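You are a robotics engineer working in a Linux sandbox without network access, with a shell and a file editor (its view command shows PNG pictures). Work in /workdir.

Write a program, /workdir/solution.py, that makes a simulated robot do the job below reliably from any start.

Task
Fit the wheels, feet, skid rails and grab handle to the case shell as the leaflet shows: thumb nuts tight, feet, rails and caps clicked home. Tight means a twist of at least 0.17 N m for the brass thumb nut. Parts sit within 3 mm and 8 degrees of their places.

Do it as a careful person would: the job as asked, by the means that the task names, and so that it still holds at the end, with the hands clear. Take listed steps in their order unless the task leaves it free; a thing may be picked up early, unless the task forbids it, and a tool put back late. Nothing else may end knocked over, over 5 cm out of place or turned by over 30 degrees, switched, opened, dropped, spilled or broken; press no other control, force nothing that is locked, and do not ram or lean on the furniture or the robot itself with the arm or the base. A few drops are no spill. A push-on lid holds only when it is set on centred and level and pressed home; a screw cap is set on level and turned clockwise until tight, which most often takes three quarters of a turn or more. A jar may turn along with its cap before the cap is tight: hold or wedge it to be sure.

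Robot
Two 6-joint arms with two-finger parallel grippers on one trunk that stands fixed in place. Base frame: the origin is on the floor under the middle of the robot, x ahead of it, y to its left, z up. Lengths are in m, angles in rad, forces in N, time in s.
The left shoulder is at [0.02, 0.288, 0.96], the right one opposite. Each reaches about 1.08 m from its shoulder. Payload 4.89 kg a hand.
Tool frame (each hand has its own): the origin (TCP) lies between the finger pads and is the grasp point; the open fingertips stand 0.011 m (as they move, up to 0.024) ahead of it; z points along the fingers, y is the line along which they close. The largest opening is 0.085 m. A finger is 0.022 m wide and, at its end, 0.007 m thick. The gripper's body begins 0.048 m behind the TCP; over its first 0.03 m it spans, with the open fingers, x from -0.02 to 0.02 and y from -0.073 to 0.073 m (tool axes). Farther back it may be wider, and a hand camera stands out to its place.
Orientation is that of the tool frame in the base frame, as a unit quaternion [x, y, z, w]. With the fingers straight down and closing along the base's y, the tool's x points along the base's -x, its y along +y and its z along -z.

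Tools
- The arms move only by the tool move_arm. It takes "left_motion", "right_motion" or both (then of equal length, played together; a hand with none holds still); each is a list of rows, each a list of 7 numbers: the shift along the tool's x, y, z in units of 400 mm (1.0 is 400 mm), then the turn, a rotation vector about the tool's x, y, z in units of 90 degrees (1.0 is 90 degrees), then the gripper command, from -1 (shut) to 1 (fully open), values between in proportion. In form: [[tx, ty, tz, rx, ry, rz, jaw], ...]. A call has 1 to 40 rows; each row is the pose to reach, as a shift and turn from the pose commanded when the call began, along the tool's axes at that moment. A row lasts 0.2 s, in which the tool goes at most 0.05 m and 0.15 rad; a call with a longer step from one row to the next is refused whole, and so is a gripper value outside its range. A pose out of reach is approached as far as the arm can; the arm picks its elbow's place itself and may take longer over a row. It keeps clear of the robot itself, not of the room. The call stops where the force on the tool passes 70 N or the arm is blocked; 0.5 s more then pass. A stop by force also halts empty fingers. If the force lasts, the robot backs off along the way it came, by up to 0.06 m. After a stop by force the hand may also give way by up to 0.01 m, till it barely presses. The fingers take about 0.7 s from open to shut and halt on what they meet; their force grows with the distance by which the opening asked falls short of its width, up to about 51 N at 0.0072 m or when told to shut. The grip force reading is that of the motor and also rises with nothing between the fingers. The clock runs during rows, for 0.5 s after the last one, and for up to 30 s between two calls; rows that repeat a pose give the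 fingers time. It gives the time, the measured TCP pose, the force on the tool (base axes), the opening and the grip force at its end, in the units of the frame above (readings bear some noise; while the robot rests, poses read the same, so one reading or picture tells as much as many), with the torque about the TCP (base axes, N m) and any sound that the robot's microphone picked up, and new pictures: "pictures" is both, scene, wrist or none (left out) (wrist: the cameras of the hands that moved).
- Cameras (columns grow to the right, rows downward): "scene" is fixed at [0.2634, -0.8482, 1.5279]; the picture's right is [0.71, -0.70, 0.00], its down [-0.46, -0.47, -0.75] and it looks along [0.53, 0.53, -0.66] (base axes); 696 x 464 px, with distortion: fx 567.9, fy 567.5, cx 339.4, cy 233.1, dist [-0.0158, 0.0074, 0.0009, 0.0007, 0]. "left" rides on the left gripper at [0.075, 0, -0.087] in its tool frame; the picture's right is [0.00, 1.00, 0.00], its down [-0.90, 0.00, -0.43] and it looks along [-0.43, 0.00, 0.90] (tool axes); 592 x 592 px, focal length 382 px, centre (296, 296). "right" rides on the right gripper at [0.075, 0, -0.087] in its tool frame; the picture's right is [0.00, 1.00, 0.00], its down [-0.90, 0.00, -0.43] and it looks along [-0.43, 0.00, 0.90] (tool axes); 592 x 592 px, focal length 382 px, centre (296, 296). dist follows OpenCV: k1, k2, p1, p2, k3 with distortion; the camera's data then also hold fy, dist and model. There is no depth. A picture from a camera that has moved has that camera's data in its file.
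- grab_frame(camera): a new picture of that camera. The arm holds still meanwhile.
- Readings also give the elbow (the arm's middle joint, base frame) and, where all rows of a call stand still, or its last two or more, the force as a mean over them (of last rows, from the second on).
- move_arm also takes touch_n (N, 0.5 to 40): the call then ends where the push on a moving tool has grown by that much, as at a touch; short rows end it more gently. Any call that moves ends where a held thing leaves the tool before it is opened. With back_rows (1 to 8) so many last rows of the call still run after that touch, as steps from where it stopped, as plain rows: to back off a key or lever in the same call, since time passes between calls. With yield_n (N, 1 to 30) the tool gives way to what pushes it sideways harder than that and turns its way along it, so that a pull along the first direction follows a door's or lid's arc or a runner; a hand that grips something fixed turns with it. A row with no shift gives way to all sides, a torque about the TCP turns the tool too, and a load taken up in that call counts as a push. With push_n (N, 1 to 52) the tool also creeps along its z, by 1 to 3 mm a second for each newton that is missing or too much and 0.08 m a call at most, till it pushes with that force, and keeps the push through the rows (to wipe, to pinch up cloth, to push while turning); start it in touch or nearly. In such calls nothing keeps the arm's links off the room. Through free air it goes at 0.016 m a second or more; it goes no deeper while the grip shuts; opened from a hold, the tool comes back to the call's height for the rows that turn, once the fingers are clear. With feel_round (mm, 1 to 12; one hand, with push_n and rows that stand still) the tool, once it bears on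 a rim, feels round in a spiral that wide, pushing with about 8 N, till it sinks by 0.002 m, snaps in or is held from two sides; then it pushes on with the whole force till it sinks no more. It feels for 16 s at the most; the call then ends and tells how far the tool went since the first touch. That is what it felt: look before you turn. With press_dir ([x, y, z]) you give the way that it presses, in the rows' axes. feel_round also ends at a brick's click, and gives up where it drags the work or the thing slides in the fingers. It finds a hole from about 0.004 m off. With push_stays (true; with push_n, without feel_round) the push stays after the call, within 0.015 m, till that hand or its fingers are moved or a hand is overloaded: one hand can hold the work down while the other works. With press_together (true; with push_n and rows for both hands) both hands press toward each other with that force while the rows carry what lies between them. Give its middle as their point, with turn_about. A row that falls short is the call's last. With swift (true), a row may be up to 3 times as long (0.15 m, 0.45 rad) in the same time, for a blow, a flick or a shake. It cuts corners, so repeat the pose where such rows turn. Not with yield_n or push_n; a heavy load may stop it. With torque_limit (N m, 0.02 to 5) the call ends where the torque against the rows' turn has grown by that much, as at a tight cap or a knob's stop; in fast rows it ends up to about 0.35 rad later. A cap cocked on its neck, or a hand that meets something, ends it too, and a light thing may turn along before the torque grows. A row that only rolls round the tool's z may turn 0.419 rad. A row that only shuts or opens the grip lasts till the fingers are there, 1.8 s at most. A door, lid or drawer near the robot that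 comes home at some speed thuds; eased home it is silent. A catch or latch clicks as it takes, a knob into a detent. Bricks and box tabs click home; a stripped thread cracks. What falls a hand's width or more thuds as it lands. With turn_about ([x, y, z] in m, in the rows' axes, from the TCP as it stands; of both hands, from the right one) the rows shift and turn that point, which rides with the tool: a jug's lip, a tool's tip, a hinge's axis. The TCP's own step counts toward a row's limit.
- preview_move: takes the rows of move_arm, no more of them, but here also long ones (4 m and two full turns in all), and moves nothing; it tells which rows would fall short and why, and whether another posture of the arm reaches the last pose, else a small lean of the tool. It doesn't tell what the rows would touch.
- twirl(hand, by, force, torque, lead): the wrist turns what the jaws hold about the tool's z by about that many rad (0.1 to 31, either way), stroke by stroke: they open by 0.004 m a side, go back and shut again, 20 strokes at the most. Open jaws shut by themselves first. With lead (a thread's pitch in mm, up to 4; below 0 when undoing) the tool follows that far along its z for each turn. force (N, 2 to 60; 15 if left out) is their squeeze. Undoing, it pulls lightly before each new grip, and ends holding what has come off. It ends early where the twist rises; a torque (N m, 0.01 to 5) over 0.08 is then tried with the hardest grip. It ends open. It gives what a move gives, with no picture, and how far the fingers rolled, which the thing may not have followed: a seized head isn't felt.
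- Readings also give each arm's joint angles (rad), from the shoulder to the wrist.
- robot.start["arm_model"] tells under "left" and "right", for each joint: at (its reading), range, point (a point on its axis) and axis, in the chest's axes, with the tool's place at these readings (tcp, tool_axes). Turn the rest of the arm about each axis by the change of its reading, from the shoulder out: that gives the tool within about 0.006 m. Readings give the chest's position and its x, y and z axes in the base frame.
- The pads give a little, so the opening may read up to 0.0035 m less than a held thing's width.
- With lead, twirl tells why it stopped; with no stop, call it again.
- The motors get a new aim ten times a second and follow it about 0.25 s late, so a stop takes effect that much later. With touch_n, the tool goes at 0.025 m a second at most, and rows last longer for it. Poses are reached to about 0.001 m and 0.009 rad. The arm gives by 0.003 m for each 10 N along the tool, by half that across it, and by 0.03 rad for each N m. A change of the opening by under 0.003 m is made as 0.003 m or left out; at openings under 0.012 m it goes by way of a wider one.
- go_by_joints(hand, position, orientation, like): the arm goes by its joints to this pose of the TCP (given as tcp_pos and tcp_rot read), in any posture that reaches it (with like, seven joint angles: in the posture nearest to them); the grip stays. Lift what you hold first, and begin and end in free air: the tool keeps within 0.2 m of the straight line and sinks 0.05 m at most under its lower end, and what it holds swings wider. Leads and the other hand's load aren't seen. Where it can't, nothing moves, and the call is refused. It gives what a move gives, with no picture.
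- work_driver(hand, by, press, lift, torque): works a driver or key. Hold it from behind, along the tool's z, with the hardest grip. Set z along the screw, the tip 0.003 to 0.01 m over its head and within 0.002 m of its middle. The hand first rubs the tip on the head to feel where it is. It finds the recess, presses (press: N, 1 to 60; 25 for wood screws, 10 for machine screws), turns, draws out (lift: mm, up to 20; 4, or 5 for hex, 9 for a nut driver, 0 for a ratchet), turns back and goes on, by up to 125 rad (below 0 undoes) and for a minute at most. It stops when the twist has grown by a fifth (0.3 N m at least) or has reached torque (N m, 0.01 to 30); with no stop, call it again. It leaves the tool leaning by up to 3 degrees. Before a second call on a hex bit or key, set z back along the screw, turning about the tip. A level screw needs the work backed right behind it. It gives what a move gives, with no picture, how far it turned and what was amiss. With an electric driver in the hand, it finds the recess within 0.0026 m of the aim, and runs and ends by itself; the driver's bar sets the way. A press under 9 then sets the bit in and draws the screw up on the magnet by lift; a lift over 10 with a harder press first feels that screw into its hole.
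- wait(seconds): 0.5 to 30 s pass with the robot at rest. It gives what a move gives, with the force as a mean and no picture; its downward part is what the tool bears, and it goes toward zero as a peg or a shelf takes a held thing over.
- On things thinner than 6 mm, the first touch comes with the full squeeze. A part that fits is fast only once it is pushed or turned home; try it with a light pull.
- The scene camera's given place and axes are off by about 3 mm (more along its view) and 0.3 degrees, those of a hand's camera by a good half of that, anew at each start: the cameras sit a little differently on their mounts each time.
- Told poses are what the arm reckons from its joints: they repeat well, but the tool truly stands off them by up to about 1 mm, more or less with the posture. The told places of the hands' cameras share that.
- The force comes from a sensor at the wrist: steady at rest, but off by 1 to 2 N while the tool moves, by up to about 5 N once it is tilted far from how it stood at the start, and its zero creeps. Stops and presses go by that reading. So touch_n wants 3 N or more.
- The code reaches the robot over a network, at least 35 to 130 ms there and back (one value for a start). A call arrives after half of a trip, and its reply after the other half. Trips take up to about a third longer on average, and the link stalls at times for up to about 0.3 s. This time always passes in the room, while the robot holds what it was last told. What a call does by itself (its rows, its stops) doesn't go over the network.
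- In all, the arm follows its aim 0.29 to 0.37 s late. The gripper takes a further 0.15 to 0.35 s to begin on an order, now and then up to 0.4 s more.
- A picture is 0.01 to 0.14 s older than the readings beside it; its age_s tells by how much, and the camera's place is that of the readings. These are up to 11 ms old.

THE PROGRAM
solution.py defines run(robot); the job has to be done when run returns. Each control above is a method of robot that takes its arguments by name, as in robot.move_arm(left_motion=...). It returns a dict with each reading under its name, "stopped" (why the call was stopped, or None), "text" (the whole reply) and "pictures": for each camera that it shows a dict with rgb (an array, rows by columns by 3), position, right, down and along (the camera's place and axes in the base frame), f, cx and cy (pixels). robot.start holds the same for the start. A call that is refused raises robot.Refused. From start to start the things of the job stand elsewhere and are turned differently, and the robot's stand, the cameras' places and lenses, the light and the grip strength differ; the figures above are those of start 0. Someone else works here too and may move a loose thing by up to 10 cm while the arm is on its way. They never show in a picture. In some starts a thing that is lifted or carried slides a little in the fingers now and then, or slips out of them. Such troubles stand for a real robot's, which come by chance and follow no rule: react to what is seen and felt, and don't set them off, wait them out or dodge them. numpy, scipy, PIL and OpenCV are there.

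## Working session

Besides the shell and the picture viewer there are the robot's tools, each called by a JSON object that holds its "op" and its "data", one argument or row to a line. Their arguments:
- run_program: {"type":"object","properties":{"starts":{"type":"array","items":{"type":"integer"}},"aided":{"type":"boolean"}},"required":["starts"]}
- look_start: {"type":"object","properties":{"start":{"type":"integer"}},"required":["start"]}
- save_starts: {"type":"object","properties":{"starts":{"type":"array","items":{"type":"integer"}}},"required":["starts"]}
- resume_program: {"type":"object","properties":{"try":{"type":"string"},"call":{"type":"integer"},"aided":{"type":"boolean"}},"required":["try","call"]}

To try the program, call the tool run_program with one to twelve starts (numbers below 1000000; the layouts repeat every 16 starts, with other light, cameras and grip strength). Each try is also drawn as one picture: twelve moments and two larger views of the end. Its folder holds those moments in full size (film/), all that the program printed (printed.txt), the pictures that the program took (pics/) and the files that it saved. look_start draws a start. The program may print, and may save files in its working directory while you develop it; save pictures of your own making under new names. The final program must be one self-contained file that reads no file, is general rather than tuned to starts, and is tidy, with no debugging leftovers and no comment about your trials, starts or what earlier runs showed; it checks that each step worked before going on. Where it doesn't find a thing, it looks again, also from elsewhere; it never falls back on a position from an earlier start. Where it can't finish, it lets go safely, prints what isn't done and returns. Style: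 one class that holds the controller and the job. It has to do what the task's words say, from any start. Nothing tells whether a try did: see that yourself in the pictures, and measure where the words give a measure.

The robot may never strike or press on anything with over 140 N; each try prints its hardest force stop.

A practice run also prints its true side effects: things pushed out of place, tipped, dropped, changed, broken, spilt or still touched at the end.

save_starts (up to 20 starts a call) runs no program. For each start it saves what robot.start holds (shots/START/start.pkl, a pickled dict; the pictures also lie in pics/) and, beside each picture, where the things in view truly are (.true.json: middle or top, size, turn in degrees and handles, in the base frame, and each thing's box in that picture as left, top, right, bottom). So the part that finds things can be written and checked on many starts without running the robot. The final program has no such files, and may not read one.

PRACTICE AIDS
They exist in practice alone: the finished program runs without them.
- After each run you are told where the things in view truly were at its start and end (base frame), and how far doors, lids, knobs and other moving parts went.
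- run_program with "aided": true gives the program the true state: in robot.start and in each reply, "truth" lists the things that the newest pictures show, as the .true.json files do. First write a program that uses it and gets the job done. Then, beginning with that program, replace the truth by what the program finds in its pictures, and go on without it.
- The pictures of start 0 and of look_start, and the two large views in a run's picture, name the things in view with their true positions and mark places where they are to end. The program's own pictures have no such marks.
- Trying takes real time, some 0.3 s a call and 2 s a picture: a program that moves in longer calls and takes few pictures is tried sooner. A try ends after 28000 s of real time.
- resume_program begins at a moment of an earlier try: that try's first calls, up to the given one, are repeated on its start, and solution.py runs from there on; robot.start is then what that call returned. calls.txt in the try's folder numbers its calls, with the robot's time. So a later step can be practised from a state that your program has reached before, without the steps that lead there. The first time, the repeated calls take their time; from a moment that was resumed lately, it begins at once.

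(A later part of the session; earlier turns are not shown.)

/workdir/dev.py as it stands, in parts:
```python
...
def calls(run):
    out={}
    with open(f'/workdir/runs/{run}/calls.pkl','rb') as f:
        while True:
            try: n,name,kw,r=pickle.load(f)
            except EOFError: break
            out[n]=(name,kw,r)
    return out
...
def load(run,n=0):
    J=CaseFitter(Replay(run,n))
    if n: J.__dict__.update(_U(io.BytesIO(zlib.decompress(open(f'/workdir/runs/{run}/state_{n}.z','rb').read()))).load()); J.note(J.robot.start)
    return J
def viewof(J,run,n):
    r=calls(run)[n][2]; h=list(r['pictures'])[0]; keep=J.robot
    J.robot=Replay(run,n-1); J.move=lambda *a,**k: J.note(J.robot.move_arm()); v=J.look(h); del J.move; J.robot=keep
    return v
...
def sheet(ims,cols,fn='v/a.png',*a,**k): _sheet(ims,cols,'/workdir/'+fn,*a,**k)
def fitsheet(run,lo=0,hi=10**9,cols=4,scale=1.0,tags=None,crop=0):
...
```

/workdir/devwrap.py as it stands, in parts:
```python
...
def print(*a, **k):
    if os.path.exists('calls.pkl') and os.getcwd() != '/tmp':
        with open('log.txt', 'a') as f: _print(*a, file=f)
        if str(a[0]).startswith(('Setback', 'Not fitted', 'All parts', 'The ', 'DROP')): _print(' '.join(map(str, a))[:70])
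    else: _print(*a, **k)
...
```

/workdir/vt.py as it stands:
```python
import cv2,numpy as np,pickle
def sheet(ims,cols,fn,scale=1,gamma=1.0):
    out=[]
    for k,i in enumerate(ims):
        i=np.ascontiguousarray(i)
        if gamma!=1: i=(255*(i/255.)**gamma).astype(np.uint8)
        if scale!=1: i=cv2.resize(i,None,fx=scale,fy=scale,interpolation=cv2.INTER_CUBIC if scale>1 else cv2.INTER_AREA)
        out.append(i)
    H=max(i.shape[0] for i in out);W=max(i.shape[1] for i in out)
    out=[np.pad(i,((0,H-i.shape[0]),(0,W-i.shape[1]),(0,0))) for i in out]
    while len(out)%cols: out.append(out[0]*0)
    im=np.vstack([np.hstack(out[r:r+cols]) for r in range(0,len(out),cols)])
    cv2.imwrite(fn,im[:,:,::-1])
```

```bash
cd /workdir && cat build.py devwrap.py dev.py ed.py x6.py lg.sh
```

```text
"""build.py final | build.py [exp.py] [state file]"""
import sys,glob,base64,re
src=''.join(open(f).read() for f in sorted(glob.glob('src/*.py')))
a=sys.argv[1:]
if a==['final']:
    out=''.join(l for l in src.splitlines(True) if not l.rstrip().endswith('# DEV'))
else:
    exp=[x for x in a if x.endswith('.py')]; st=[x for x in a if x.endswith('.z')]
    out=src+open('devwrap.py').read()
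    out+='STATE=%r\nFIRST=%d\n'%((base64.b64encode(open(st[0],'rb').read()).decode(),int(re.search(r'_(\d+)\.z',st[0])[1])) if st else ('',0))
    out+=open(exp[0]).read() if exp else 'def run(robot):\n    job = make(robot); t = _time.process_time(); job.work(); print("cpu", _time.process_time() - t)\n'
open('solution.py','w').write(out); compile(out,'s','exec'); print(len(out.splitlines()),'lines')


# ======================================================================== DEV
import os, pickle, io, base64, zlib, time as _time, traceback
np.set_printoptions(precision=2, suppress=True, linewidth=170)
_SORTS = {s.name: s for s in (SHELL, KEEPER_RACK, WHEEL_RACK, *STEPS)}
_REFS = {'S' + n: s for n, s in _SORTS.items()}
_REFS.update({f'G{n}{k}': g for n, s in _SORTS.items() for k, g in enumerate(getattr(s, 'grips', []))})
_IDS = {id(v): k for k, v in _REFS.items()}
class _P(pickle.Pickler):
    def persistent_id(self, o): return _IDS.get(id(o))
class _U(pickle.Unpickler):
    def persistent_load(self, n): return _REFS[n]
_print = print
def print(*a, **k):
    if os.path.exists('calls.pkl') and os.getcwd() != '/tmp':
        with open('log.txt', 'a') as f: _print(*a, file=f)
        if str(a[0]).startswith(('Setback', 'Not fitted', 'All parts', 'The ', 'DROP')): _print(' '.join(map(str, a))[:70])
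    else: _print(*a, **k)
class Spy:
    def __init__(s, robot):
        s._r = robot; s.start = robot.start; s.Refused = robot.Refused; s.n = 0; s.t = 0; s.truth = None
        s.f = open('calls.pkl', 'wb'); s._save('start', {}, robot.start)
    def _save(s, name, kw, r):
        r = dict(r); r['pictures'] = {h: {k: v for k, v in p.items() if k != 'rgb'} for h, p in (r.get('pictures') or {}).items()}
        pickle.dump((s.n, name, kw, r), s.f); s.f.flush()
    def __getattr__(s, name):
        f = getattr(s._r, name)
        def call(**kw):
            r = f(**kw); s.n += 1; s._save(name, kw, r); s.t = r.get('time', s.t)
            extra = [l for l in r['text'].split('\n') if not l.startswith(('left_', 'right_', 'time', 'chest', 'truth')) and l.strip()]
            extra = [l[:260] for l in extra if 'picture' not in l[:40] and 'joints allow' not in l and 'changed by as much' not in l]
            if extra: print(f'  [{s.n}] {name}:', ' | '.join(extra))
            return r
        return call
def _dev(self, *a): print(f'[{self.robot.n} {self.robot.t:.0f}s]', *[round(float(x), 3) if isinstance(x, (float, np.floating)) else (x.split(' (')[0] + ' TOUCH' if isinstance(x, str) and 'changed by as much' in x else x) for x in a], flush=True)
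def _dev_things(self):
    for th in self.things():
        print(f"    {th.sort.name:12s} {getattr(th, 'match', 0):.2f} up {th.pose[2,2]:5.2f}", (apply(th.pose, th.sort.body.middle) * 1000).round(1), round(math.degrees(math.atan2(th.pose[1, 0], th.pose[0, 0])), 1))
def _dev_fit(self, tag, thing, pose, match):
    d = (apply(pose, thing.sort.body.middle) - apply(thing.pose, thing.sort.body.middle)) * 1000
    if not hasattr(self, 'last_fit') or self.last_fit[2] is not pose: self.dev(tag, thing.sort.name, 'not in view'); return
    views, body, _, screens, e, c = self.last_fit
    self.dev(tag, thing.sort.name, f'e{e:.2f} c{c:.2f}', d, np.degrees(turn_vector(pose[:3, :3] @ thing.pose[:3, :3].T)), f'open {self.opening[views[0].hand]*1000:.1f}' if tag in ('gripped', 'in hand') else '')
    with open('fits.pkl', 'ab') as f:
        pickle.dump((self.robot.n, tag, thing.sort.name, views[0].hand, project(views[0], apply(pose, body.points[visible_edges(views[0], body, pose, screens)])).astype(np.float32), pose, thing.pose, views[0].pose), f)
def _dev_save(self, tag=''):
    b = io.BytesIO(); _P(b).dump({k: v for k, v in self.__dict__.items() if k not in ('robot', 'reply', 'last_fit', 'candidates', 'views', 'view', 'survey', 'free_hands', 'free_seats', 'undone', 'patience', 'insert')})
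    open(f'state_{self.robot.n}.z', 'wb').write(zlib.compress(b.getvalue())); self.dev('=====', tag)
CaseFitter.dev, CaseFitter.dev_things, CaseFitter.dev_fit, CaseFitter.dev_save = _dev, _dev_things, _dev_fit, _dev_save
def make(robot):
    job = CaseFitter(Spy(robot))
    if STATE:
        job.survey = lambda: job.__dict__.pop('survey'); job.free_hands = lambda: job.__dict__.pop('free_hands')
        job.__dict__.update(_U(io.BytesIO(zlib.decompress(base64.b64decode(STATE)))).load()); job.note(robot.start); job.robot.n = FIRST; job.wall = job.wall or max(int(job.table.any(0).argmax() - 0.12 / CELL), 1); [setattr(p, 'fast', True) for p in job.fitted if not hasattr(p, 'fast')]; job.__dict__.setdefault('clicks', 0)
    return job
import os; os.environ['OPENBLAS_NUM_THREADS']='1'
import glob,pickle,time,json,sys
sys.path.insert(0,'/workdir')
from vt import sheet
_src=''.join(open(f).read() for f in sorted(glob.glob('/workdir/src/*.py')))
open('/tmp/all.py','w').write(_src)
exec(compile(_src,'/tmp/all.py','exec'))
np.set_printoptions(precision=3,suppress=True,linewidth=160)
PAL=np.array([(255,0,255),(120,160,255),(0,0,0),(128,128,128),(255,255,255),(0,150,150),(255,0,0),(255,128,0),(255,255,0),(160,110,60)],np.uint8)
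def overlay(view,items,scale=2,crop=True,gamma=0.7,others=(),pad=25):
    W=[project(view,apply(p,b.points[visible_edges(view,b,p,others)])) for b,p in items]
    W=np.vstack(W+[np.zeros((0,2))])
    lo,hi=np.array([0,0]),np.array([592,592])
    if crop and len(W): lo=np.maximum(W.min(0)-pad,0).astype(int);hi=np.minimum(W.max(0)+pad,592).astype(int)
    im=(255*(view.rgb[lo[1]:hi[1],lo[0]:hi[0]]/255.)**gamma).astype(np.uint8)
    im=cv2.resize(im,None,fx=scale,fy=scale,interpolation=cv2.INTER_CUBIC)
    for w in W:
        p=((w-lo+.5)*scale-.5).round().astype(int)
        if 0<=p[0]<im.shape[1] and 0<=p[1]<im.shape[0]: im[p[1]:p[1]+(scale>1.5)+1,p[0]:p[0]+(scale>1.5)+1]=(0,255,0)
    return im
def rawview(c,opening=0.085,gain=None):
    cam=camera_pose(c); a=math.asin(0.43)
    mount=frame(CAMERA,np.array([[0,1,0],[-math.cos(a),0,-math.sin(a)],[-math.sin(a),0,math.cos(a)]]).T)
    v=Record(pose=cam,f=c['f'],centre=np.array([c['cx']-.5,c['cy']-.5]),rgb=c['rgb'],image=GAMMA[c['rgb']],tool=cam@inverse(mount),gripper=gripper_body(round(opening/MM)))
    v.labels=colour_labels(v.rgb,np.ones(3) if gain is None else gain); v.labels[grown(silhouette(v,v.gripper,v.tool),4)>0]=0
    return v
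exec(open('/workdir/devwrap.py').read())
@lru_cache(None)
def calls(run):
    out={}
    with open(f'/workdir/runs/{run}/calls.pkl','rb') as f:
        while True:
            try: n,name,kw,r=pickle.load(f)
            except EOFError: break
            out[n]=(name,kw,r)
    return out
@lru_cache(None)
def _picmap(run):
    c=calls(run); m={}
    for h in HANDS:
        ns=[n for n in sorted(c) if c[n][0]!='start' and h in c[n][2]['pictures']]
        fs=sorted(glob.glob(f'/workdir/runs/{run}/pics/*_{h}.png'),key=lambda f:int(os.path.basename(f).split('_')[0]))
        m.update({(n,h):f for n,f in zip(ns[::-1],fs[::-1])})
    return m
def picfile(run,n,h): return _picmap(run)[n,h]
def pic(run,n,h): return np.ascontiguousarray(cv2.imread(picfile(run,n,h))[:,:,::-1])
class Replay:
    class Refused(Exception): pass
    class End(BaseException): pass
    def __init__(s,run,first=0):
        s.run=run; s.c=calls(run); s.n=first; s.start=s.c[first][2] if first in s.c else s.c[0][2]; s.t=0
    def __getattr__(s,name):
        def call(**kw):
            s.n+=1
            if s.n not in s.c: raise s.End()
            nm,_,r=s.c[s.n]; assert nm==name,(s.n,nm,name); r=dict(r); s.t=r.get('time',0)
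            r['pictures']={h:dict(p,rgb=pic(s.run,s.n,h)) for h,p in r['pictures'].items()}
            return r
        return call
def load(run,n=0):
    J=CaseFitter(Replay(run,n))
    if n: J.__dict__.update(_U(io.BytesIO(zlib.decompress(open(f'/workdir/runs/{run}/state_{n}.z','rb').read()))).load()); J.note(J.robot.start)
    return J
def viewof(J,run,n):
    r=calls(run)[n][2]; h=list(r['pictures'])[0]; keep=J.robot
    J.robot=Replay(run,n-1); J.move=lambda *a,**k: J.note(J.robot.move_arm()); v=J.look(h); del J.move; J.robot=keep
    return v
def fits(run):
    out=[]
    with open(f'/workdir/runs/{run}/fits.pkl','rb') as f:
        while True:
            try: out.append(pickle.load(f))
            except EOFError: return out
def hmap(J):
    im=np.clip((J.heights()-TABLE)*1800+40*J.table,0,255).astype(np.uint8); return np.dstack([im]*3)[::-1,::-1]
os.chdir('/tmp')
_sheet=sheet
def sheet(ims,cols,fn='v/a.png',*a,**k): _sheet(ims,cols,'/workdir/'+fn,*a,**k)
def fitsheet(run,lo=0,hi=10**9,cols=4,scale=1.0,tags=None,crop=0):
    by={}
    for n,tag,name,h,W,pose,start,cam in fits(run):
        if lo<=n<=hi and (tags is None or tag in tags): by.setdefault((n,h),[]).append((tag,name,W))
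    ims=[]
    for (n,h),L in by.items():
        try: im=pic(run,n,h)
        except KeyError: continue
        im=(255*(im/255.)**0.7).astype(np.uint8); lo_=np.zeros(2)
        if crop:
            c=L[-1][2].mean(0); lo_=np.clip(c-crop/2,0,592-crop).astype(int); im=im[lo_[1]:lo_[1]+crop,lo_[0]:lo_[0]+crop]
        im=cv2.resize(im,None,fx=scale,fy=scale,interpolation=cv2.INTER_CUBIC if scale>1 else cv2.INTER_AREA)
        for k,(tag,name,W) in enumerate(L):
            for p in ((W-lo_+.5)*scale-.5).round().astype(int):
                if 0<=p[0]<im.shape[1] and 0<=p[1]<im.shape[0]: im[p[1],p[0]]=[(0,255,0),(255,0,255),(255,255,0)][k%3]
        cv2.putText(im,f"{n} "+','.join(f'{t} {m}' for t,m,_ in L)[:50],(3,14),0,0.45,(255,0,0),1)
        ims.append(im)
    sheet(ims,cols)
def picsheet(run,ns,cols=4,scale=1.0,gamma=0.7):
    ims=[]
    for n in ns:
        for h in calls(run)[n][2]['pictures']:
            im=pic(run,n,h).copy(); cv2.putText(im,f'{n} {h}',(3,20),0,0.7,(255,0,0),2); ims.append(im)
    sheet(ims,cols,scale=scale,gamma=gamma)
SORTS=_SORTS
def stateat(R,n):
    ns=sorted(int(f.split('_')[-1][:-2]) for f in glob.glob(f'/workdir/runs/{R}/state_*.z'))
    return load(R,min([k for k in ns if k>=n]+[ns[-1]]))
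def sub(f,a,b):
    f='/workdir/'+f; s=open(f).read(); assert s.count(a)>=1,(f,a); open(f,'w').write(s.replace(a,b,1))
def between(f,a,b,new):
    f='/workdir/'+f; s=open(f).read(); i=s.index(a); j=s.index(b,i+1) if b else len(s); open(f,'w').write(s[:i]+new+s[j:])
def add(f,new): open('/workdir/'+f,'a').write(new)
def run(robot):
    J = make(robot); J.patience = 24
    rng = np.random.default_rng(int(robot.start['left_tcp_pos'][0] * 1e4))
    todo = {s.name for s in STEPS if rng.random() < 0.55}
    real = J.insert
    def insert(seat):
        part = J.held
        if part.sort.name not in todo: return real(seat)
        todo.discard(part.sort.name)
        hand = part.hand
        way = J.way_to(hand, within_reach(hand, J.over(seat, part.sort.entry + 40)))
        way = way[:max(3, int(len(way) * rng.uniform(0.1, 1.0)))]
        J.move(hand, way)
        if rng.random() < 0.5:
            goal = J.tool[hand] @ frame(axes=turn(np.r_[rng.uniform(-0.4, 0.4), rng.uniform(-0.5, 0.5), 0]))
            if reachable(hand, goal): J.move(hand, [goal])
        print('DROP', part.sort.name, (J.tool[hand] @ part.hold)[:3, 3])
        J.open_to(hand, part.width + 0.02)
        raise J.Setback('dropped on purpose')
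    J.insert = insert
    tries = {}
    undone, survey = J.undone, J.survey
    def counting():
        sort = next((s for s in STEPS if J.undone(s)), None); tries[sort.name] = tries.get(sort.name, 0) + 1; survey()
    J.survey = counting
    J.undone = lambda sort: 0 if tries.get(sort.name, 0) > 4 else undone(sort)
    J.work()
    print('The skipped:', [k for k, v in tries.items() if v > 4])
#!/bin/bash
# lg.sh run width: the notable lines of a run
grep -v "6dof\|shell shell\|^    \|   press\|stroke\|twist\| off \|in hand\|seen \|gripped\|fitted .* e0\|torque grew\|shell fits\|=====\|mount\|duel\|identified\|missing \[\]\|move_arm" runs/$1/log.txt | sed 's/np.float64//g; s/; the commanded pose is now the measured one//; s/stopped in row/row/' | cut -c1-${2:-170}
```

```bash
cd /workdir && nproc && free -g | head -2 && ./lg.sh 023_start36 150 | awk -F'[][ ]' '{print}' | tail -n 75
```

```text
2
               total        used        free      shared  buff/cache   available
Mem:               3           0           3           0           0           3
[494 1780s] identify thumb nut [ 0.7  -0.62  0.75] [0.] 0.72/0.74[0. 0. 1.] 0.63/0.56[-0.  0. -1.] 0.37/0.37[ 1. -0. -0.] 0.43/0.35[1.  0.2 0.1] 0.36/
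[498 1797s] identify thumb nut [ 0.69 -0.29  0.75] [0.] 0.70/0.72[ 0. -0.  1.] 0.63/0.54[-0. -0. -1.] 0.48/0.40[1. 0. 0.] 0.33/0.32[1. 0. 0.]
[498 1797s] plan thumb nut right 0.0 lean 0.0
[509 1824s] down thumb nut row 4 TOUCH [-0.36  0.37  6.36]
[548 1930s] plan thumb nut right 0.0 lean 0.0
[560 1965s] down thumb nut row 4 TOUCH [-0.22 -0.07  6.  ]
[600 2078s] plan thumb nut right 0.0 lean 0.0
[610 2103s] down thumb nut row 5 TOUCH [-0.04 -0.15  6.56]
[652 2211s] plan thumb nut right 0.194 lean 0.0
[663 2241s] down thumb nut row 4 TOUCH [0.26 0.73 7.21]
[705 2346s] shift foot right 1.503 from [ 0.96  0.26 -0.06] to [ 1.    0.   -0.06] tilt 15.061
Setback: the right hand was stopped: row 8 (right hand): the held thing left the tool
[724 2418s] missing [('foot', 1)]
[729 2442s] identify foot [ 1.03 -0.56  0.75] [0.] 0.76/0.78[ 1.  -0.  -0.1] 0.60/0.50[1.  0.1 0.1] 0.42/0.44[ 1.   0.  -0.1] 0.27/0.29[ 1.   0.  -0.1
[729 2442s] shift foot right 0.053 from [ 1.    0.   -0.06] to [ 1.    0.   -0.06] tilt 1.738
[738 2472s] set down foot [0.65 0.16 0.76] [ 1.    0.   -0.06] -1.321 0.222
[746 2501s] identify foot [0.65 0.19 0.75] [0.] 0.85/0.87[ 1.  -0.  -0.1] 0.64/0.66[ 1. -0.  0.] 0.42/0.44[ 1.   0.  -0.1] 0.44/0.40[0. 0. 1.] 0.35/0.
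[746 2501s] plan foot left 3.441 lean 33.262
Setback: the shell is not where it was
[761 2557s] set down foot [0.72 0.49 0.76] [-1.   -0.   -0.06] -1.5 -0.661
[767 2577s] identify foot [0.7  0.51 0.75] [0.] 0.86/0.87[ 1.  -0.  -0.1] 0.58/0.60[ 1.  -0.  -0.1] 0.44/0.46[ 1.   0.2 -0. ] 0.40/0.42[ 1.  -0.  -0.1
[781 2636s] plan foot left 3.296 lean 33.262
Setback: the shell is not where it was
[792 2676s] set down foot [0.7  0.34 0.76] [-1.   -0.   -0.06] -0.731 0.162
[798 2694s] identify foot [0.68 0.37 0.75] [0.] 0.85/0.86[ 1.  -0.  -0.1] 0.62/0.60[1.  0.2 0. ] 0.54/0.45[ 0.8  0.6 -0.1] 0.42/0.44[ 1.  -0.  -0.1] 0
[812 2756s] shift foot right 1.27 from [ 0.96 -0.26 -0.06] to [ 1.    0.   -0.06] tilt 15.061
[823 2799s] set down foot [0.65 0.16 0.76] [ 1.    0.   -0.06] -1.5 0.564
[831 2828s] identify foot [0.65 0.19 0.75] [0.] 0.82/0.84[ 1.  -0.  -0.1] 0.63/0.65[ 1.  -0.1  0. ] 0.42/0.42[0. 0. 1.] 0.40/0.38[ 1.   0.  -0.1] 0.39
[831 2828s] plan foot left 3.44 lean 33.262
Setback: the shell is not where it was
[846 2885s] set down foot [0.85 0.52 0.76] [-1.   -0.   -0.06] -1.5 -0.68
[851 2902s] identify foot [0.82 0.5  0.75] [0.] 0.82/0.84[ 1.  -0.  -0.1] 0.62/0.50[ 1.  -0.1  0.2] 0.34/0.35[ 1.   0.  -0.1] 0.30/0.32[ 1.   0.  -0.1
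[865 2963s] plan foot left 3.282 lean 33.262
Setback: the shell is not where it was
[876 3006s] set down foot [0.72 0.49 0.76] [-1.   -0.   -0.06] -0.565 0.036
[882 3024s] identify foot [0.7  0.51 0.75] [0.] 0.84/0.85[ 1.   0.  -0.1] 0.60/0.57[ 1.  -0.2  0. ] 0.40/0.42[ 1.  -0.  -0.1] 0.46/0.36[ 0.9  0.4 -0.1
[896 3085s] plan rail left 0.264 lean 0.0
[906 3113s] down rail row 5 TOUCH [ 0.17 -0.11  1.6 ]
[918 3130s] pressed rail True -0.389
[918 3130s] plan rail left 0.441 lean 10.0
[929 3161s] down rail row 5 TOUCH [ 0.43 -0.13  2.28]
[943 3194s] pressed rail True -0.689
[943 3194s] plan handle right 0.022 lean 0.0
DROP handle [ 0.68 -0.08  0.86]
Setback: dropped on purpose
[964 3271s] missing [('handle', 1)]
[968 3293s] identify handle [ 0.71 -0.08  0.79] [0.04] 0.74/0.74[-0.   1.  -0.1] 0.24/0.24[-0. -0. -1.] 0.18/0.20[-0.  0.  1.] 0.18/0.18[ 0.   1.  -0.
[968 3293s] shift handle right 2.548 from [-0.    1.   -0.07] to [0.   0.29 0.96] tilt 34.289
Setback: the handle is not where it was
[982 3356s] shift handle right 2.552 from [ 0.   -1.   -0.07] to [ 0.   -0.29  0.96] tilt 34.289
Setback: the handle is not where it was
[996 3420s] shift handle right 2.552 from [ 0.   -1.   -0.07] to [ 0.   -0.29  0.96] tilt 34.289
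Setback: the handle is not where it was
[1010 3484s] shift handle right 2.551 from [ 0.   -1.   -0.07] to [ 0.   -0.29  0.96] tilt 34.289
[1019 3519s] set down handle [ 0.82 -0.59  0.74] [ 0.   -0.29  0.96] -1.5 -0.434
[1025 3538s] identify handle [ 0.82 -0.59  0.76] [0.] 0.63/0.65[-0. -0.  1.] 0.35/0.35[-0.   1.  -0.1] 0.27/0.27[ 0. -0. -1.] 0.26/0.26[-0.   1.  -0.1
[1025 3538s] plan handle right 0.023 lean 0.0
[1037 3575s] down handle row 7 TOUCH [-0.03 -0.3   1.27]
[1040 3580s] plan cap right 0.419 lean 0.0
DROP cap [ 0.84 -0.4   0.85]
Setback: dropped on purpose
[1059 3648s] missing [('cap', 1)]
[1063 3669s] identify cap [ 0.84 -0.4   0.75] [0.] 0.83/0.85[ 0. -0.  1.] 0.79/0.75[ 0.  0. -1.] 0.74/0.70[ 1.  0. -0.] 0.70/0.68[ 1.  0. -0.]
[1063 3669s] plan cap right 0.419 lean 0.0
[1075 3700s] down cap row 4 TOUCH [ 0.07 -0.42  9.29]
[1080 3707s] down cap row 4 TOUCH [0.73 0.55 9.82]
[1085 3714s] down cap row 4 TOUCH [-0.45 -0.06  9.55]
[1090 3720s] down cap row 4 TOUCH [-0.01  0.46 10.41]
[1095 3727s] down cap row 5 TOUCH [-0.63 -0.52  4.07]
[1107 3744s] pressed cap True 0.011
[1107 3744s] plan cap right 0.826 lean 15.0
[1119 3776s] down cap row 5 TOUCH [0.11 0.1  3.83]
[1128 3790s] pressed cap True 0.311
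All parts are fitted.
The skipped: ['housing', 'keeper', 'foot']
```

```bash
cd /workdir && grep -n "^\[7[4-6][0-9] \|^\[96[4-9] \|^\[97[0-9] " runs/023_start36/log.txt | cut -c1-200; cat > t.py <<'E'
from dev import *
R='023_start36'
fitsheet(R,746,760,cols=3,scale=0.8)
E
python t.py
```

```text
621:[746 2501s] identify foot [0.65 0.19 0.75] [0.] 0.85/0.87[ 1.  -0.  -0.1] 0.64/0.66[ 1. -0.  0.] 0.42/0.44[ 1.   0.  -0.1] 0.44/0.40[0. 0. 1.] 0.35/0.35[ 0.  0. -1.]
622:[746 2501s] identified foot e0.85 c0.87 [0. 0. 0.] [0. 0. 0.] 
623:[746 2501s] plan foot left 3.441 lean 33.262
624:[749 2520s] seen foot e0.92 c1.00 [ 1.74 -1.42 -0.  ] [-0.   -0.    0.15] 
625:[752 2528s] gripped foot e0.56 c0.46 [ 1.46  1.36 -0.66] [0.33 0.02 0.58] open 27.4
626:[754 2538s] in hand foot e0.78 c0.99 [-0.22 -1.67 -0.15] [ 0.04  0.19 -0.  ] open 27.4
627:[754 2538s] shell shell e0.54 c1.00 [ 1.04  0.2  -0.  ] [ 0.   -0.   -0.06] 
628:[754 2538s]    6dof [ 0.04 -0.03  0.  ] -0.005
629:[756 2542s] in hand foot e0.76 c0.94 [0.17 0.25 0.12] [ 0.03 -0.02 -0.01] open 27.4
630:[756 2542s] shell shell not in view
632:[759 2553s] in hand foot e0.63 c0.99 [-0.16 -0.1  -1.37] [ 0.02  0.05 -0.03] open 27.4
633:[761 2557s] set down foot [0.72 0.49 0.76] [-1.   -0.   -0.06] -1.5 -0.661
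634:[767 2577s] identify foot [0.7  0.51 0.75] [0.] 0.86/0.87[ 1.  -0.  -0.1] 0.58/0.60[ 1.  -0.  -0.1] 0.44/0.46[ 1.   0.2 -0. ] 0.40/0.42[ 1.  -0.  -0.1]
635:[767 2577s] identified foot e0.86 c0.87 [0. 0. 0.] [0. 0. 0.] 
821:[964 3271s] shell fits [(np.float64(0.88), array([-1.5,  1. ])), (np.float64(0.88), array([-1.5,  1. ])), (np.float64(0.21), array([  63.8, -121.8])), (np.float64(0.3), array([-24.7, 140.7]))]
822:[964 3271s] missing [('handle', 1)]
823:[968 3293s] identify handle [ 0.71 -0.08  0.79] [0.04] 0.74/0.74[-0.   1.  -0.1] 0.24/0.24[-0. -0. -1.] 0.18/0.20[-0.  0.  1.] 0.18/0.18[ 0.   1.  -0.1] 0.25/0.15[-0.  0.  1.]
824:[968 3293s] identified handle e0.74 c0.74 [0. 0. 0.] [0. 0. 0.] 
845:[968 3293s] ===== survey
846:[968 3293s] shift handle right 2.548 from [-0.    1.   -0.07] to [0.   0.29 0.96] tilt 34.289
847:[970 3308s] seen handle e0.65 c0.35 [ 0.68 -0.14 -0.  ] [ 0.   -0.   -0.02] 
```

View /workdir/v/a.png

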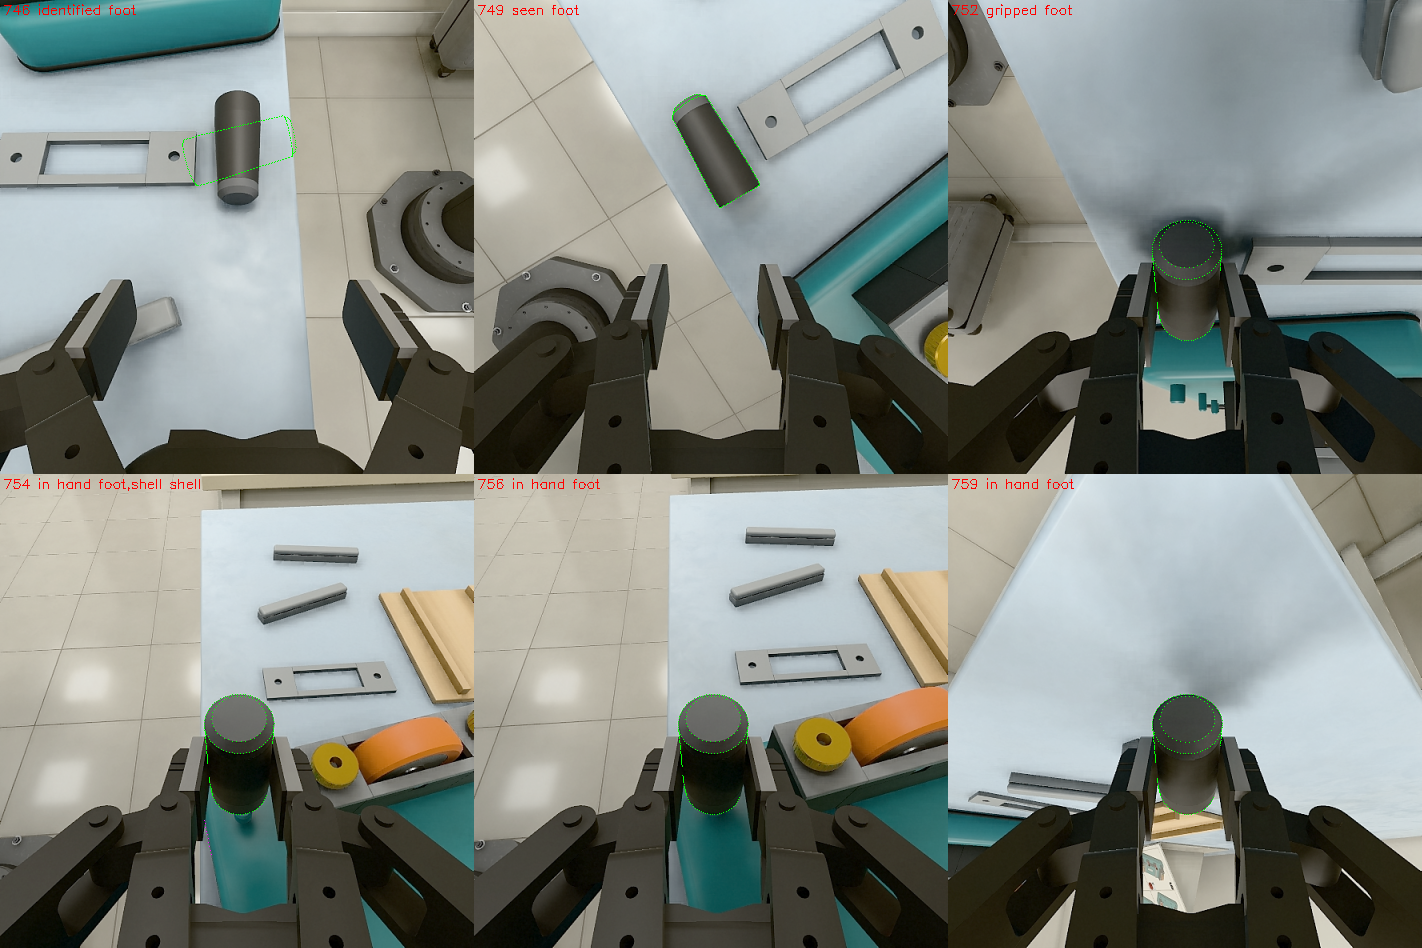

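```bash
cd /workdir && for s in 33 36 37 39 41 42 45 47; do echo "== $s"; grep "\] identify\|DROP\|left the tool" runs/023_start$s/log.txt | grep -v move_arm | sed 's/np.float64//g; s/ \+/ /g' | cut -c1-125 | awk '{k=$4 $5 $6 $7; if (c[k]++<1) print}' ; done | head -150
```

```text
== 33
[49 199s] identify housing [0.77 0.21 0.76] [0.] 0.84/0.86[-0. -0. 1.] 0.81/0.81[ 0. -0. -1.] 0.74/0.73[ 1. 0. -0.] 0.73/0.73
DROP keeper [0.95 0.27 0.87]
[154 532s] identify keeper [1.2 0.44 0.79] [0.]
[221 828s] identify keeper [1.21 0.42 0.79] [0.]
[325 1289s] identify keeper [1.2 0.42 0.79] [0.]
== 36
[16 84s] identify thumb nut [ 0.69 -0.26 0.79] [0.] 0.76/0.78[ 0. -0. 1.] 0.69/0.64[-0. 0. -1.] 0.52/0.52[ 1. -0. 0.] 0.48/0.
DROP housing [ 0.67 -0.06 0.82]
[45 197s] identify housing [ 0.63 -0.1 0.76] [0.] 0.76/0.76[1. 0. 0.] 0.73/0.73[ 1. -0. -0.] 0.54/0.56[-0. 0. 1.] 0.55/0.55[ 
[78 310s] identify thumb nut [ 0.82 -0.61 0.75] [0.] 0.74/0.76[-0. 0. 1.] 0.68/0.59[-0. -0. -1.] 0.52/0.46[ 1. -0. -0.] 0.39/
[93 362s] identify housing [ 0.68 -0.45 0.76] [0.] 0.82/0.82[ 1. -0. 0.] 0.78/0.78[ 1. 0. -0.] 0.55/0.57[0. 0. 1.] 0.55/0.55[
Setback: the right hand was stopped: stopped in row 5 (right hand): the held thing left the tool; the commanded pose is now t
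[136 527s] identify housing [ 0.74 -0.47 0.75] [0.] 0.69/0.69[-0.3 0. -1. ] 0.30/0.30[ 1. -0. -0.] 0.29/0.29[1. 0. 0.] 0.24/0
[140 548s] identify handle [ 0.78 -0.49 0.75] [0. 0.02] 0.67/0.69[-0. 0. 1.] 0.36/0.36[ 0. -0.1 -1. ] 0.40/0.28[-0. 1. -0.2] 
[154 597s] identify thumb nut [ 0.7 -0.62 0.75] [0.] 0.67/0.69[0. 0. 1.] 0.58/0.50[ 0. -0. -1.] 0.34/0.34[ 1. -0. -0.] 0.36/0
[168 642s] identify handle [ 0.82 -0.56 0.76] [0.] 0.65/0.67[-0. 0. 1.] 0.35/0.33[-0. 1. -0.1] 0.33/0.29[-0. -0. -1.] 0.25/0.
[181 685s] identify cap [ 0.82 -0.38 0.75] [0.] 0.80/0.82[ 0. -0. 1.] 0.76/0.71[ 0. -0. -1.] 0.68/0.68[ 1. -0. -0.] 0.66/0.66
[193 722s] identify foot [ 0.84 -0.48 0.75] [0.] 0.74/0.76[ 1. 0. -0.1] 0.59/0.47[1. 0.1 0.2] 0.38/0.40[ 0.9 -0.4 -0. ] 0.34/
[207 764s] identify cap [ 0.84 -0.4 0.75] [0.] 0.81/0.83[ 0. -0. 1.] 0.78/0.71[-0. -0. -1.] 0.67/0.67[1. 0. 0.] 0.65/0.65[ 1.
[250 921s] identify housing [ 0.72 -0.45 0.76] [0.] 0.84/0.84[-0. 0. -1.] 0.81/0.83[0. 0. 1.] 0.69/0.67[ 1. -0. 0.] 0.67/0.67
[322 1148s] identify keeper [0.74 0.19 0.74] [0.] 0.86/0.88[0. 0. 1.] 0.32/0.22[0. 0. 1.]
[729 2442s] identify foot [ 1.03 -0.56 0.75] [0.] 0.76/0.78[ 1. -0. -0.1] 0.60/0.50[1. 0.1 0.1] 0.42/0.44[ 1. 0. -0.1] 0.27/0
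[746 2501s] identify foot [0.65 0.19 0.75] [0.] 0.85/0.87[ 1. -0. -0.1] 0.64/0.66[ 1. -0. 0.] 0.42/0.44[ 1. 0. -0.1] 0.44/0.4
[767 2577s] identify foot [0.7 0.51 0.75] [0.] 0.86/0.87[ 1. -0. -0.1] 0.58/0.60[ 1. -0. -0.1] 0.44/0.46[ 1. 0.2 -0. ] 0.40/0
[798 2694s] identify foot [0.68 0.37 0.75] [0.] 0.85/0.86[ 1. -0. -0.1] 0.62/0.60[1. 0.2 0. ] 0.54/0.45[ 0.8 0.6 -0.1] 0.42/0
[851 2902s] identify foot [0.82 0.5 0.75] [0.] 0.82/0.84[ 1. -0. -0.1] 0.62/0.50[ 1. -0.1 0.2] 0.34/0.35[ 1. 0. -0.1] 0.30/0.
DROP handle [ 0.68 -0.08 0.86]
[968 3293s] identify handle [ 0.71 -0.08 0.79] [0.04] 0.74/0.74[-0. 1. -0.1] 0.24/0.24[-0. -0. -1.] 0.18/0.20[-0. 0. 1.] 0.18
[1025 3538s] identify handle [ 0.82 -0.59 0.76] [0.] 0.63/0.65[-0. -0. 1.] 0.35/0.35[-0. 1. -0.1] 0.27/0.27[ 0. -0. -1.] 0.26
DROP cap [ 0.84 -0.4 0.85]
== 37
DROP housing [0.79 0.16 0.88]
[35 156s] identify housing [0.81 0.17 0.76] [0.] 0.39/0.27[1. 0. 0.] 0.38/0.26[ 1. -0. -0.] 0.36/0.24[-0.1 -0. -1. ]
[39 175s] identify housing [0.88 0.16 0.75] [0. 0.02] 0.38/0.26[ 1. 0. -0.1] 0.35/0.23[ 1. -0. 0.]
[45 200s] identify housing [ 1.07 -0.13 0.79] [0. 0.06]
[71 314s] identify housing [0.67 0.44 0.75] [0.] 0.80/0.82[ 0. -0. 1.] 0.79/0.79[-0. -0. -1.] 0.67/0.67[ 1. -0. -0.] 0.65/0.6
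[75 334s] identify housing [0.88 0.19 0.75] [0. 0.02]
[80 353s] identify housing [0.98 0.17 0.75] [0. 0.02]
[118 489s] identify housing [1.17 0.58 0.79] [0.]
[145 598s] identify housing [1.13 0.56 0.79] [0.]
Setback: the right hand was stopped: stopped in row 8 (right hand): the held thing left the tool; the commanded pose is now t
[180 738s] identify housing [ 1.06 -0.12 0.79] [0. 0.06]
[184 755s] identify thumb nut [ 0.71 -0.07 0.75] [0. 0.04] 0.78/0.78[-0. -0. -1.] 0.85/0.77[-0. 0. 1.] 0.50/0.45[ 1. 0. -0.] 
[212 833s] identify cap [ 0.78 -0.59 0.75] [0.] 0.91/0.93[-0. -0. 1.] 0.86/0.80[-0. -0. -1.] 0.69/0.69[ 1. -0. -0.] 0.72/0.68
[258 988s] identify housing [0.8 0.17 0.76] [0.] 0.44/0.34[0.2 0. 1. ] 0.44/0.32[ 1. 0. -0.1] 0.43/0.31[-0.2 0. -1. ] 0.41/0.
[263 1014s] identify housing [ 0.78 -0.2 0.81] [0. 0.04]
[269 1040s] identify housing [0.98 0.18 0.75] [0. 0.02]
[274 1063s] identify wheel [ 0.76 -0.2 0.83] [0.04] 0.81/0.83[ 1. 0. -0.] 0.67/0.69[ 1. -0. -0.] 0.35/0.37[ 1. 0.2 -0. ] 0.31
DROP keeper [0.9 0.16 0.87]
[332 1257s] identify housing [ 1.06 -0.11 0.79] [0. 0.06]
[335 1270s] identify housing [ 0.83 -0.5 0.75] [0.] 0.23/0.23[1. 0. 0.] 0.25/0.13[ 1. -0. -0.1] 0.22/0.12[-0. -0. 1.] 0.22/0.
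[356 1361s] identify housing [0.79 0.08 0.83] [0. 0.04 0.08] 0.82/0.70[ 1. -0. 0.] 0.78/0.66[ 0. -0. -1.] 0.76/0.66[-0. -0. 1
[383 1491s] identify housing [0.91 0.15 0.75] [0.] 0.25/0.13[1. 0. 0.] 0.24/0.12[ 1. -0. 0.]
[432 1701s] identify housing [0.99 0.28 0.75] [0. 0.02]
[438 1726s] identify housing [ 1.07 -0.14 0.79] [0. 0.06]
[458 1811s] identify housing [0.92 0.14 0.75] [0.]
[484 1924s] identify housing [0.89 0.58 0.79] [0.]
[488 1940s] identify housing [0.99 0.27 0.75] [0. 0.02]
[492 1957s] identify keeper [0.98 0.57 0.79] [0.] 0.31/0.19[0.2 0.1 1. ]
[515 2056s] identify housing [0.98 0.57 0.79] [0.]
[545 2190s] identify housing [0.87 0.28 0.76] [0. 0.02]
[589 2378s] identify housing [0.81 0.08 0.83] [0. 0.08] 0.75/0.63[ 1. -0.1 -0.1] 0.37/0.25[ 1. -0.1 -0.1] 0.35/0.23[0. 0.3 1.
[637 2603s] identify housing [0.94 0.14 0.75] [0.] 0.19/0.07[ 1. -0. 0.] 0.19/0.07[ 1. 0. -0.]
[667 2734s] identify housing [ 0.82 -0.5 0.75] [0.] 0.22/0.21[1. 0. 0.] 0.21/0.11[-0. -0. 1.] 0.22/0.10[ 1. -0. -0.] 0.21/0.0
== 39
[16 85s] identify thumb nut [ 0.68 -0.49 0.75] [0.] 0.85/0.87[ 0. -0. 1.] 0.74/0.68[-0. -0. -1.] 0.56/0.56[1. 0. 0.] 0.43/0.4
DROP housing [ 0.68 -0.05 0.87]
[42 196s] identify housing [ 0.66 -0.06 0.79] [0. 0.04] 0.80/0.82[-0. 0. 1.] 0.79/0.79[ 0. 0. -1.] 0.60/0.60[ 1. 0. -0.] 0.61
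[46 218s] identify handle [ 0.71 -0.33 0.75] [0.] 0.73/0.75[-0. -0. 1.] 0.42/0.42[-0. 0. -1.] 0.32/0.34[-0. 0. 1.] 0.36/0.32[
Setback: the right hand was stopped: stopped in row 10 (right hand): the held thing left the tool; the commanded pose is now 
[89 375s] identify housing [0.83 0.26 0.76] [0.] 0.81/0.81[ 1. -0. -0.] 0.79/0.79[1. 0. 0.] 0.57/0.59[0. 0. 1.] 0.58/0.58[-0.
[94 399s] identify thumb nut [ 0.7 -0.33 0.75] [0. 0.03] 0.78/0.68[-0. -0. 1.] 0.63/0.51[-1. 0.1 -0.2] 0.63/0.51[ 0.9 0.3 -0.
[124 515s] identify housing [0.82 0.3 0.81] [0.] 0.75/0.75[-0. 1. -0.] 0.75/0.75[0. 1. 0.] 0.30/0.30[1. 0. 0.] 0.30/0.30[ 1. 
[137 561s] identify housing [0.76 0.45 0.81] [0.] 0.77/0.72[-0. 1. -0.] 0.76/0.70[0. 1. 0.] 0.29/0.26[ 1. -0. 0.] 0.28/0.24[1
[163 667s] identify housing [0.73 0.29 0.76] [0.] 0.78/0.78[ 1. -0. -0.] 0.75/0.75[1. 0. 0.] 0.58/0.60[-0. 0. 1.] 0.58/0.58[ 
[166 680s] identify rail [1.2 0.36 0.79] [0.]
[185 760s] identify rail [1.22 0.33 0.79] [0.]
[237 980s] identify rail [ 1.2 -0.62 0.79] [0.]
[255 1054s] identify rail [1.2 0.35 0.79] [0.]
[263 1080s] identify rail [ 1.18 -0.61 0.79] [0.]
[280 1149s] identify rail [1.18 0.36 0.79] [0.]
[341 1416s] identify rail [1.21 0.35 0.79] [0.]
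[390 1629s] identify rail [1.16 0.35 0.79] [0.]
[410 1710s] identify rail [ 1.2 -0.6 0.79] [0.]
[418 1736s] identify rail [1.2 0.32 0.79] [0.]
[449 1867s] identify rail [1.18 0.35 0.79] [0.]
[480 2003s] identify rail [ 1.17 -0.61 0.79] [0.]
[486 2026s] identify rail [1.18 0.33 0.79] [0.]
== 41
DROP housing [0.71 0.3 0.87]
[36 155s] identify housing [0.72 0.38 0.75] [0.] 0.78/0.78[1. 0. 0.] 0.75/0.75[ 1. -0. 0.] 0.57/0.59[ 0. -0. 1.] 0.56/0.56[-0
[64 245s] identify foot [ 0.84 -0.56 0.75] [0.] 0.75/0.77[ 1. -0. -0.1] 0.59/0.49[1. 0.3 0.1] 0.31/0.31[0. 0. 1.] 0.38/0.30[ 
[79 298s] identify rail [0.76 0.51 0.75] [0.] 0.83/0.85[-0. -0. 1.] 0.84/0.82[ 1. -0. 0.1] 0.78/0.77[ 1. -0. -0.] 0.76/0.71[ 
[93 346s] identify thumb nut [ 0.76 -0.26 0.75] [0.] 0.84/0.86[0. 0. 1.] 0.75/0.69[-0. -0. -1.] 0.50/0.50[ 1. -0. -0.] 0.45/0
[126 452s] identify housing [0.73 0.37 0.81] [0.] 0.44/0.44[0. 1. 0.] 0.44/0.44[-0. 1. -0.] 0.28/0.28[ 1. 0. -0.] 0.28/0.28[1
[144 530s] identify housing [0.73 0.36 0.79] [0.] 0.49/0.49[0. 1. 0.] 0.48/0.48[-0. 1. -0.] 0.26/0.26[ 1. -0. 0.] 0.27/0.25[1
[162 607s] identify housing [0.73 0.37 0.79] [0.] 0.49/0.49[-0. 1. 0.] 0.48/0.48[ 0. 1. -0.] 0.27/0.27[ 1. -0. 0.] 0.27/0.27[
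[184 704s] identify housing [0.75 0.49 0.79] [0. 0.01]
[188 721s] identify housing [0.71 0.17 0.83] [0. 0.04 0.08] 0.79/0.69[-0. -0. 1.] 0.76/0.64[ 0. -0. -1.] 0.61/0.49[ 1. -0. -0
DROP wheel [ 0.96 -0.33 0.88]
[219 843s] identify housing [0.7 0.17 0.83] [0. 0.04 0.08] 0.76/0.66[0. 0. 1.] 0.74/0.62[ 0. -0. -1.] 0.59/0.47[ 1. -0. -0.] 
[222 859s] identify housing [0.98 0.62 0.79] [0.]
[228 885s] identify wheel [ 0.99 -0.46 0.75] [0.] 0.73/0.72[ 0. -0.1 1. ] 0.46/0.41[ 0.2 -0. 1. ] 0.42/0.37[1. 0. 0.] 0.32/0.
[262 1001s] identify housing [0.77 0.41 0.76] [0.] 0.71/0.71[ 0. -0. -1.] 0.69/0.71[-0. -0. 1.] 0.70/0.69[1. 0. 0.] 0.69/0.69
[268 1029s] identify wheel [ 0.71 -0.11 0.83] [0.04] 0.75/0.77[ 1. -0. -0.] 0.74/0.76[ 1. -0.1 -0. ] 0.33/0.33[0.4 0.1 0.9] 0
[295 1113s] identify wheel [ 0.66 -0.19 0.77] [0.] 0.77/0.79[ 1. 0. -0.] 0.46/0.48[ 1. -0.1 -0. ] 0.42/0.41[ 0.3 -0. 1. ] 0.4
DROP keeper [0.75 0.17 0.87]
== 42
DROP housing [0.83 0.11 0.87]
[34 155s] identify housing [0.83 0.11 0.79] [0. 0.04] 0.85/0.86[ 0. -0. 1.] 0.82/0.82[-0. -0. -1.] 0.62/0.60[1. 0. 0.] 0.61/0
[74 299s] identify housing [0.78 0.25 0.75] [0.] 0.84/0.86[-0. -0. 1.] 0.82/0.82[ 0. -0. -1.] 0.74/0.70[ 1. -0. -0.] 0.72/0.6
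[93 377s] identify rail [1.19 0.46 0.79] [0.]
[111 454s] identify rail [1.15 0.48 0.79] [0.]
[165 687s] identify rail [1.18 0.45 0.79] [0.]
[237 1005s] identify rail [1.14 0.48 0.79] [0.]
[291 1244s] identify rail [1.16 0.44 0.79] [0.]
[345 1483s] identify rail [1.17 0.44 0.79] [0.]
== 45
[17 90s] identify foot [ 1.08 -0.13 0.75] [0.] 0.77/0.79[ 1. -0. -0.1] 0.54/0.54[ 1. -0. -0.1] 0.35/0.35[ 1. -0. -0.1] 0.33/0
DROP housing [0.89 0.16 0.88]
[42 196s] identify housing [0.91 0.15 0.76] [0. 0.03] 0.31/0.19[ 1. -0. -0.] 0.31/0.19[1. 0. 0.]
[59 273s] identify housing [0.89 0.15 0.79] [0. 0.04] 0.36/0.36[ 1. -0.1 0.1] 0.31/0.31[ 1. -0. -0.]
[93 424s] identify housing [0.92 0.15 0.76] [0. 0.02] 0.31/0.19[1. 0.1 0. ] 0.30/0.18[1. 0. 0.]
[144 652s] identify housing [0.9 0.15 0.79] [0. 0.04] 0.29/0.29[ 1. -0. -0.] 0.28/0.28[1. 0. 0.] 0.26/0.14[ 1. -0. -0.] 0.23/
[199 899s] identify housing [0.79 0.16 0.75] [0. 0.04] 0.85/0.73[ 1. -0. -0.] 0.81/0.69[ 1. -0. 0.] 0.72/0.62[-0. -0. 1.] 0.7
[220 995s] identify housing [0.79 0.17 0.76] [0. 0.04] 0.72/0.60[ 0. -0. -1.] 0.68/0.58[-0. -0. 1.] 0.67/0.55[ 1. -0. 0.] 0.6
== 47
DROP housing [ 0.69 -0.02 0.87]
[37 170s] identify housing [ 0.72 -0.01 0.81] [0.04] 0.70/0.70[1. 0. 0.3] 0.64/0.63[ 1. -0. -0.3] 0.56/0.55[-0.2 -0. -1. ] 0.
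[50 224s] identify housing [0.71 0.16 0.76] [0.] 0.76/0.78[-0. 0. 1.] 0.75/0.72[ 1. -0. 0.] 0.72/0.72[ 0. -0. -1.] 0.74/0.71[
[92 359s] identify cap [ 0.84 -0.35 0.75] [0.] 0.86/0.88[ 0. -0. 1.] 0.81/0.79[-0. -0. -1.] 0.71/0.70[ 1. 0.1 -0.1] 0.70/0.68
[114 447s] identify housing [0.72 0.16 0.81] [0.04] 0.81/0.69[1. 0. 0.] 0.77/0.65[ 1. -0. -0.] 0.58/0.48[0. 0. 1.] 0.58/0.46[
[119 471s] identify thumb nut [ 0.63 -0.29 0.76] [0.] 0.80/0.82[-0. -0. 1.] 0.68/0.61[-0. 0. -1.] 0.55/0.55[1. 0. 0.] 0.47/0.
[133 518s] identify rail [0.66 0.29 0.75] [0.] 0.80/0.79[-0.1 -0. 1. ] 0.75/0.71[ 1. -0. -0.] 0.76/0.68[ 1. -0. 0.1] 0.65/0.6
[216 814s] identify thumb nut [ 0.64 -0.31 0.75] [0.] 0.82/0.84[ 0. -0. 1.] 0.68/0.66[-0. 0. -1.] 0.55/0.51[1. 0. 0.] 0.48/0.
DROP wheel [ 1.04 -0.37 0.86]
[256 980s] identify wheel [ 0.94 -0.18 0.75] [0.] 0.84/0.83[0.3 0.2 0.9] 0.63/0.60[0.3 0.2 0.9] 0.57/0.57[0.2 0.1 1. ] 0.50/0
[260 1002s] identify thumb nut [ 0.95 -0.2 0.75] [0. 0.04] 0.37/0.25[-0.1 0.2 1. ]
[292 1094s] identify wheel [ 0.65 -0.16 0.77] [0.] 0.77/0.79[ 1. -0. -0.] 0.64/0.66[ 1. -0.1 0. ] 0.38/0.40[ 1. -0.1 -0. ] 0.
DROP keeper [ 0.82 -0. 0.87]
[430 1691s] identify keeper [1.16 0.46 0.79] [0.]
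```

```bash
cd /workdir && cat >> dev.py <<'E'
import re
def piccalls(R,n,k): return [m for m in sorted(calls(R)) if m<=n and calls(R)[m][0]!='start' and calls(R)[m][2]['pictures']][-k:]
def statebefore(R,n):
    ns=sorted(int(f.split('_')[-1][:-2]) for f in glob.glob(f'/workdir/runs/{R}/state_*.z'))
    return load(R,max([k for k in ns if k<=n]+[ns[0]]))
def logof(R):
    f=f'/workdir/runs/{R}/log.txt'
    return open(f if os.path.exists(f) else f'/workdir/runs/{R}/printed.txt').read().splitlines()
def surveyviews(R,n):
    J=statebefore(R,n); J.held=None
    return J,[viewof(J,R,m) for m in piccalls(R,n,10)]
E
for s in 33 37 39 42 47; do echo == $s; grep "missing \[(" runs/023_start$s/log.txt | cut -c1-100 | head -7; done
cat > t.py <<'E'
from dev import *
ims=[]
for R,n,pt in (('023_start33',150,(0.95,0.27,0.75)),('023_start39',163,None),('023_start42',90,None),('023_start47',427,(0.82,0,0.78))):
    ms=[int(re.match(r'\[(\d+)',l)[1]) for l in logof(R) if 'missing [(' in l]
    n=min(ms,key=lambda m:abs(m-n)); print(R,n)
    J,V=surveyviews(R,n)
    for k in (6,8,9): ims.append(V[k].rgb)
sheet(ims,3,scale=0.75,gamma=0.8)
E
python t.py
```

```text
== 33
[45 182s] missing [('housing', 1)]
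[137 459s] missing [('keeper', 1)]
[149 513s] missing [('keeper', 1)]
[168 591s] missing [('keeper', 1)]
[180 646s] missing [('keeper', 1)]
[192 701s] missing [('keeper', 1)]
[204 756s] missing [('keeper', 1)]
== 37
[31 138s] missing [('housing', 1)]
[63 276s] missing [('housing', 2)]
[106 442s] missing [('housing', 1)]
[133 549s] missing [('housing', 1)]
[166 677s] missing [('housing', 1), ('thumb nut', 1)]
[254 971s] missing [('housing', 1), ('wheel', 1)]
[323 1217s] missing [('housing', 1), ('keeper', 1)]
== 39
[12 50s] missing [('thumb nut', 1)]
[37 170s] missing [('housing', 1), ('thumb nut', 1), ('handle', 1)]
[85 357s] missing [('housing', 1), ('thumb nut', 2)]
[159 649s] missing [('housing', 1), ('rail', 1)]
[180 740s] missing [('rail', 1)]
[200 822s] missing [('thumb nut', 1), ('rail', 1)]
[212 877s] missing [('thumb nut', 1), ('rail', 1)]
== 42
[31 138s] missing [('housing', 1)]
[70 281s] missing [('housing', 1), ('rail', 2)]
[88 359s] missing [('rail', 2)]
[107 436s] missing [('rail', 2)]
[126 513s] missing [('rail', 2)]
[138 567s] missing [('rail', 2)]
[150 621s] missing [('rail', 2)]
== 47
[32 144s] missing [('housing', 1)]
[110 429s] missing [('housing', 1), ('thumb nut', 1)]
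[212 793s] missing [('thumb nut', 1)]
[251 952s] missing [('wheel', 1), ('thumb nut', 1)]
[330 1225s] missing [('keeper', 1), ('thumb nut', 2)]
[342 1282s] missing [('keeper', 1), ('thumb nut', 2)]
[354 1336s] missing [('keeper', 1), ('thumb nut', 2)]
023_start33 149
023_start39 159
023_start42 88
023_start47 426
```

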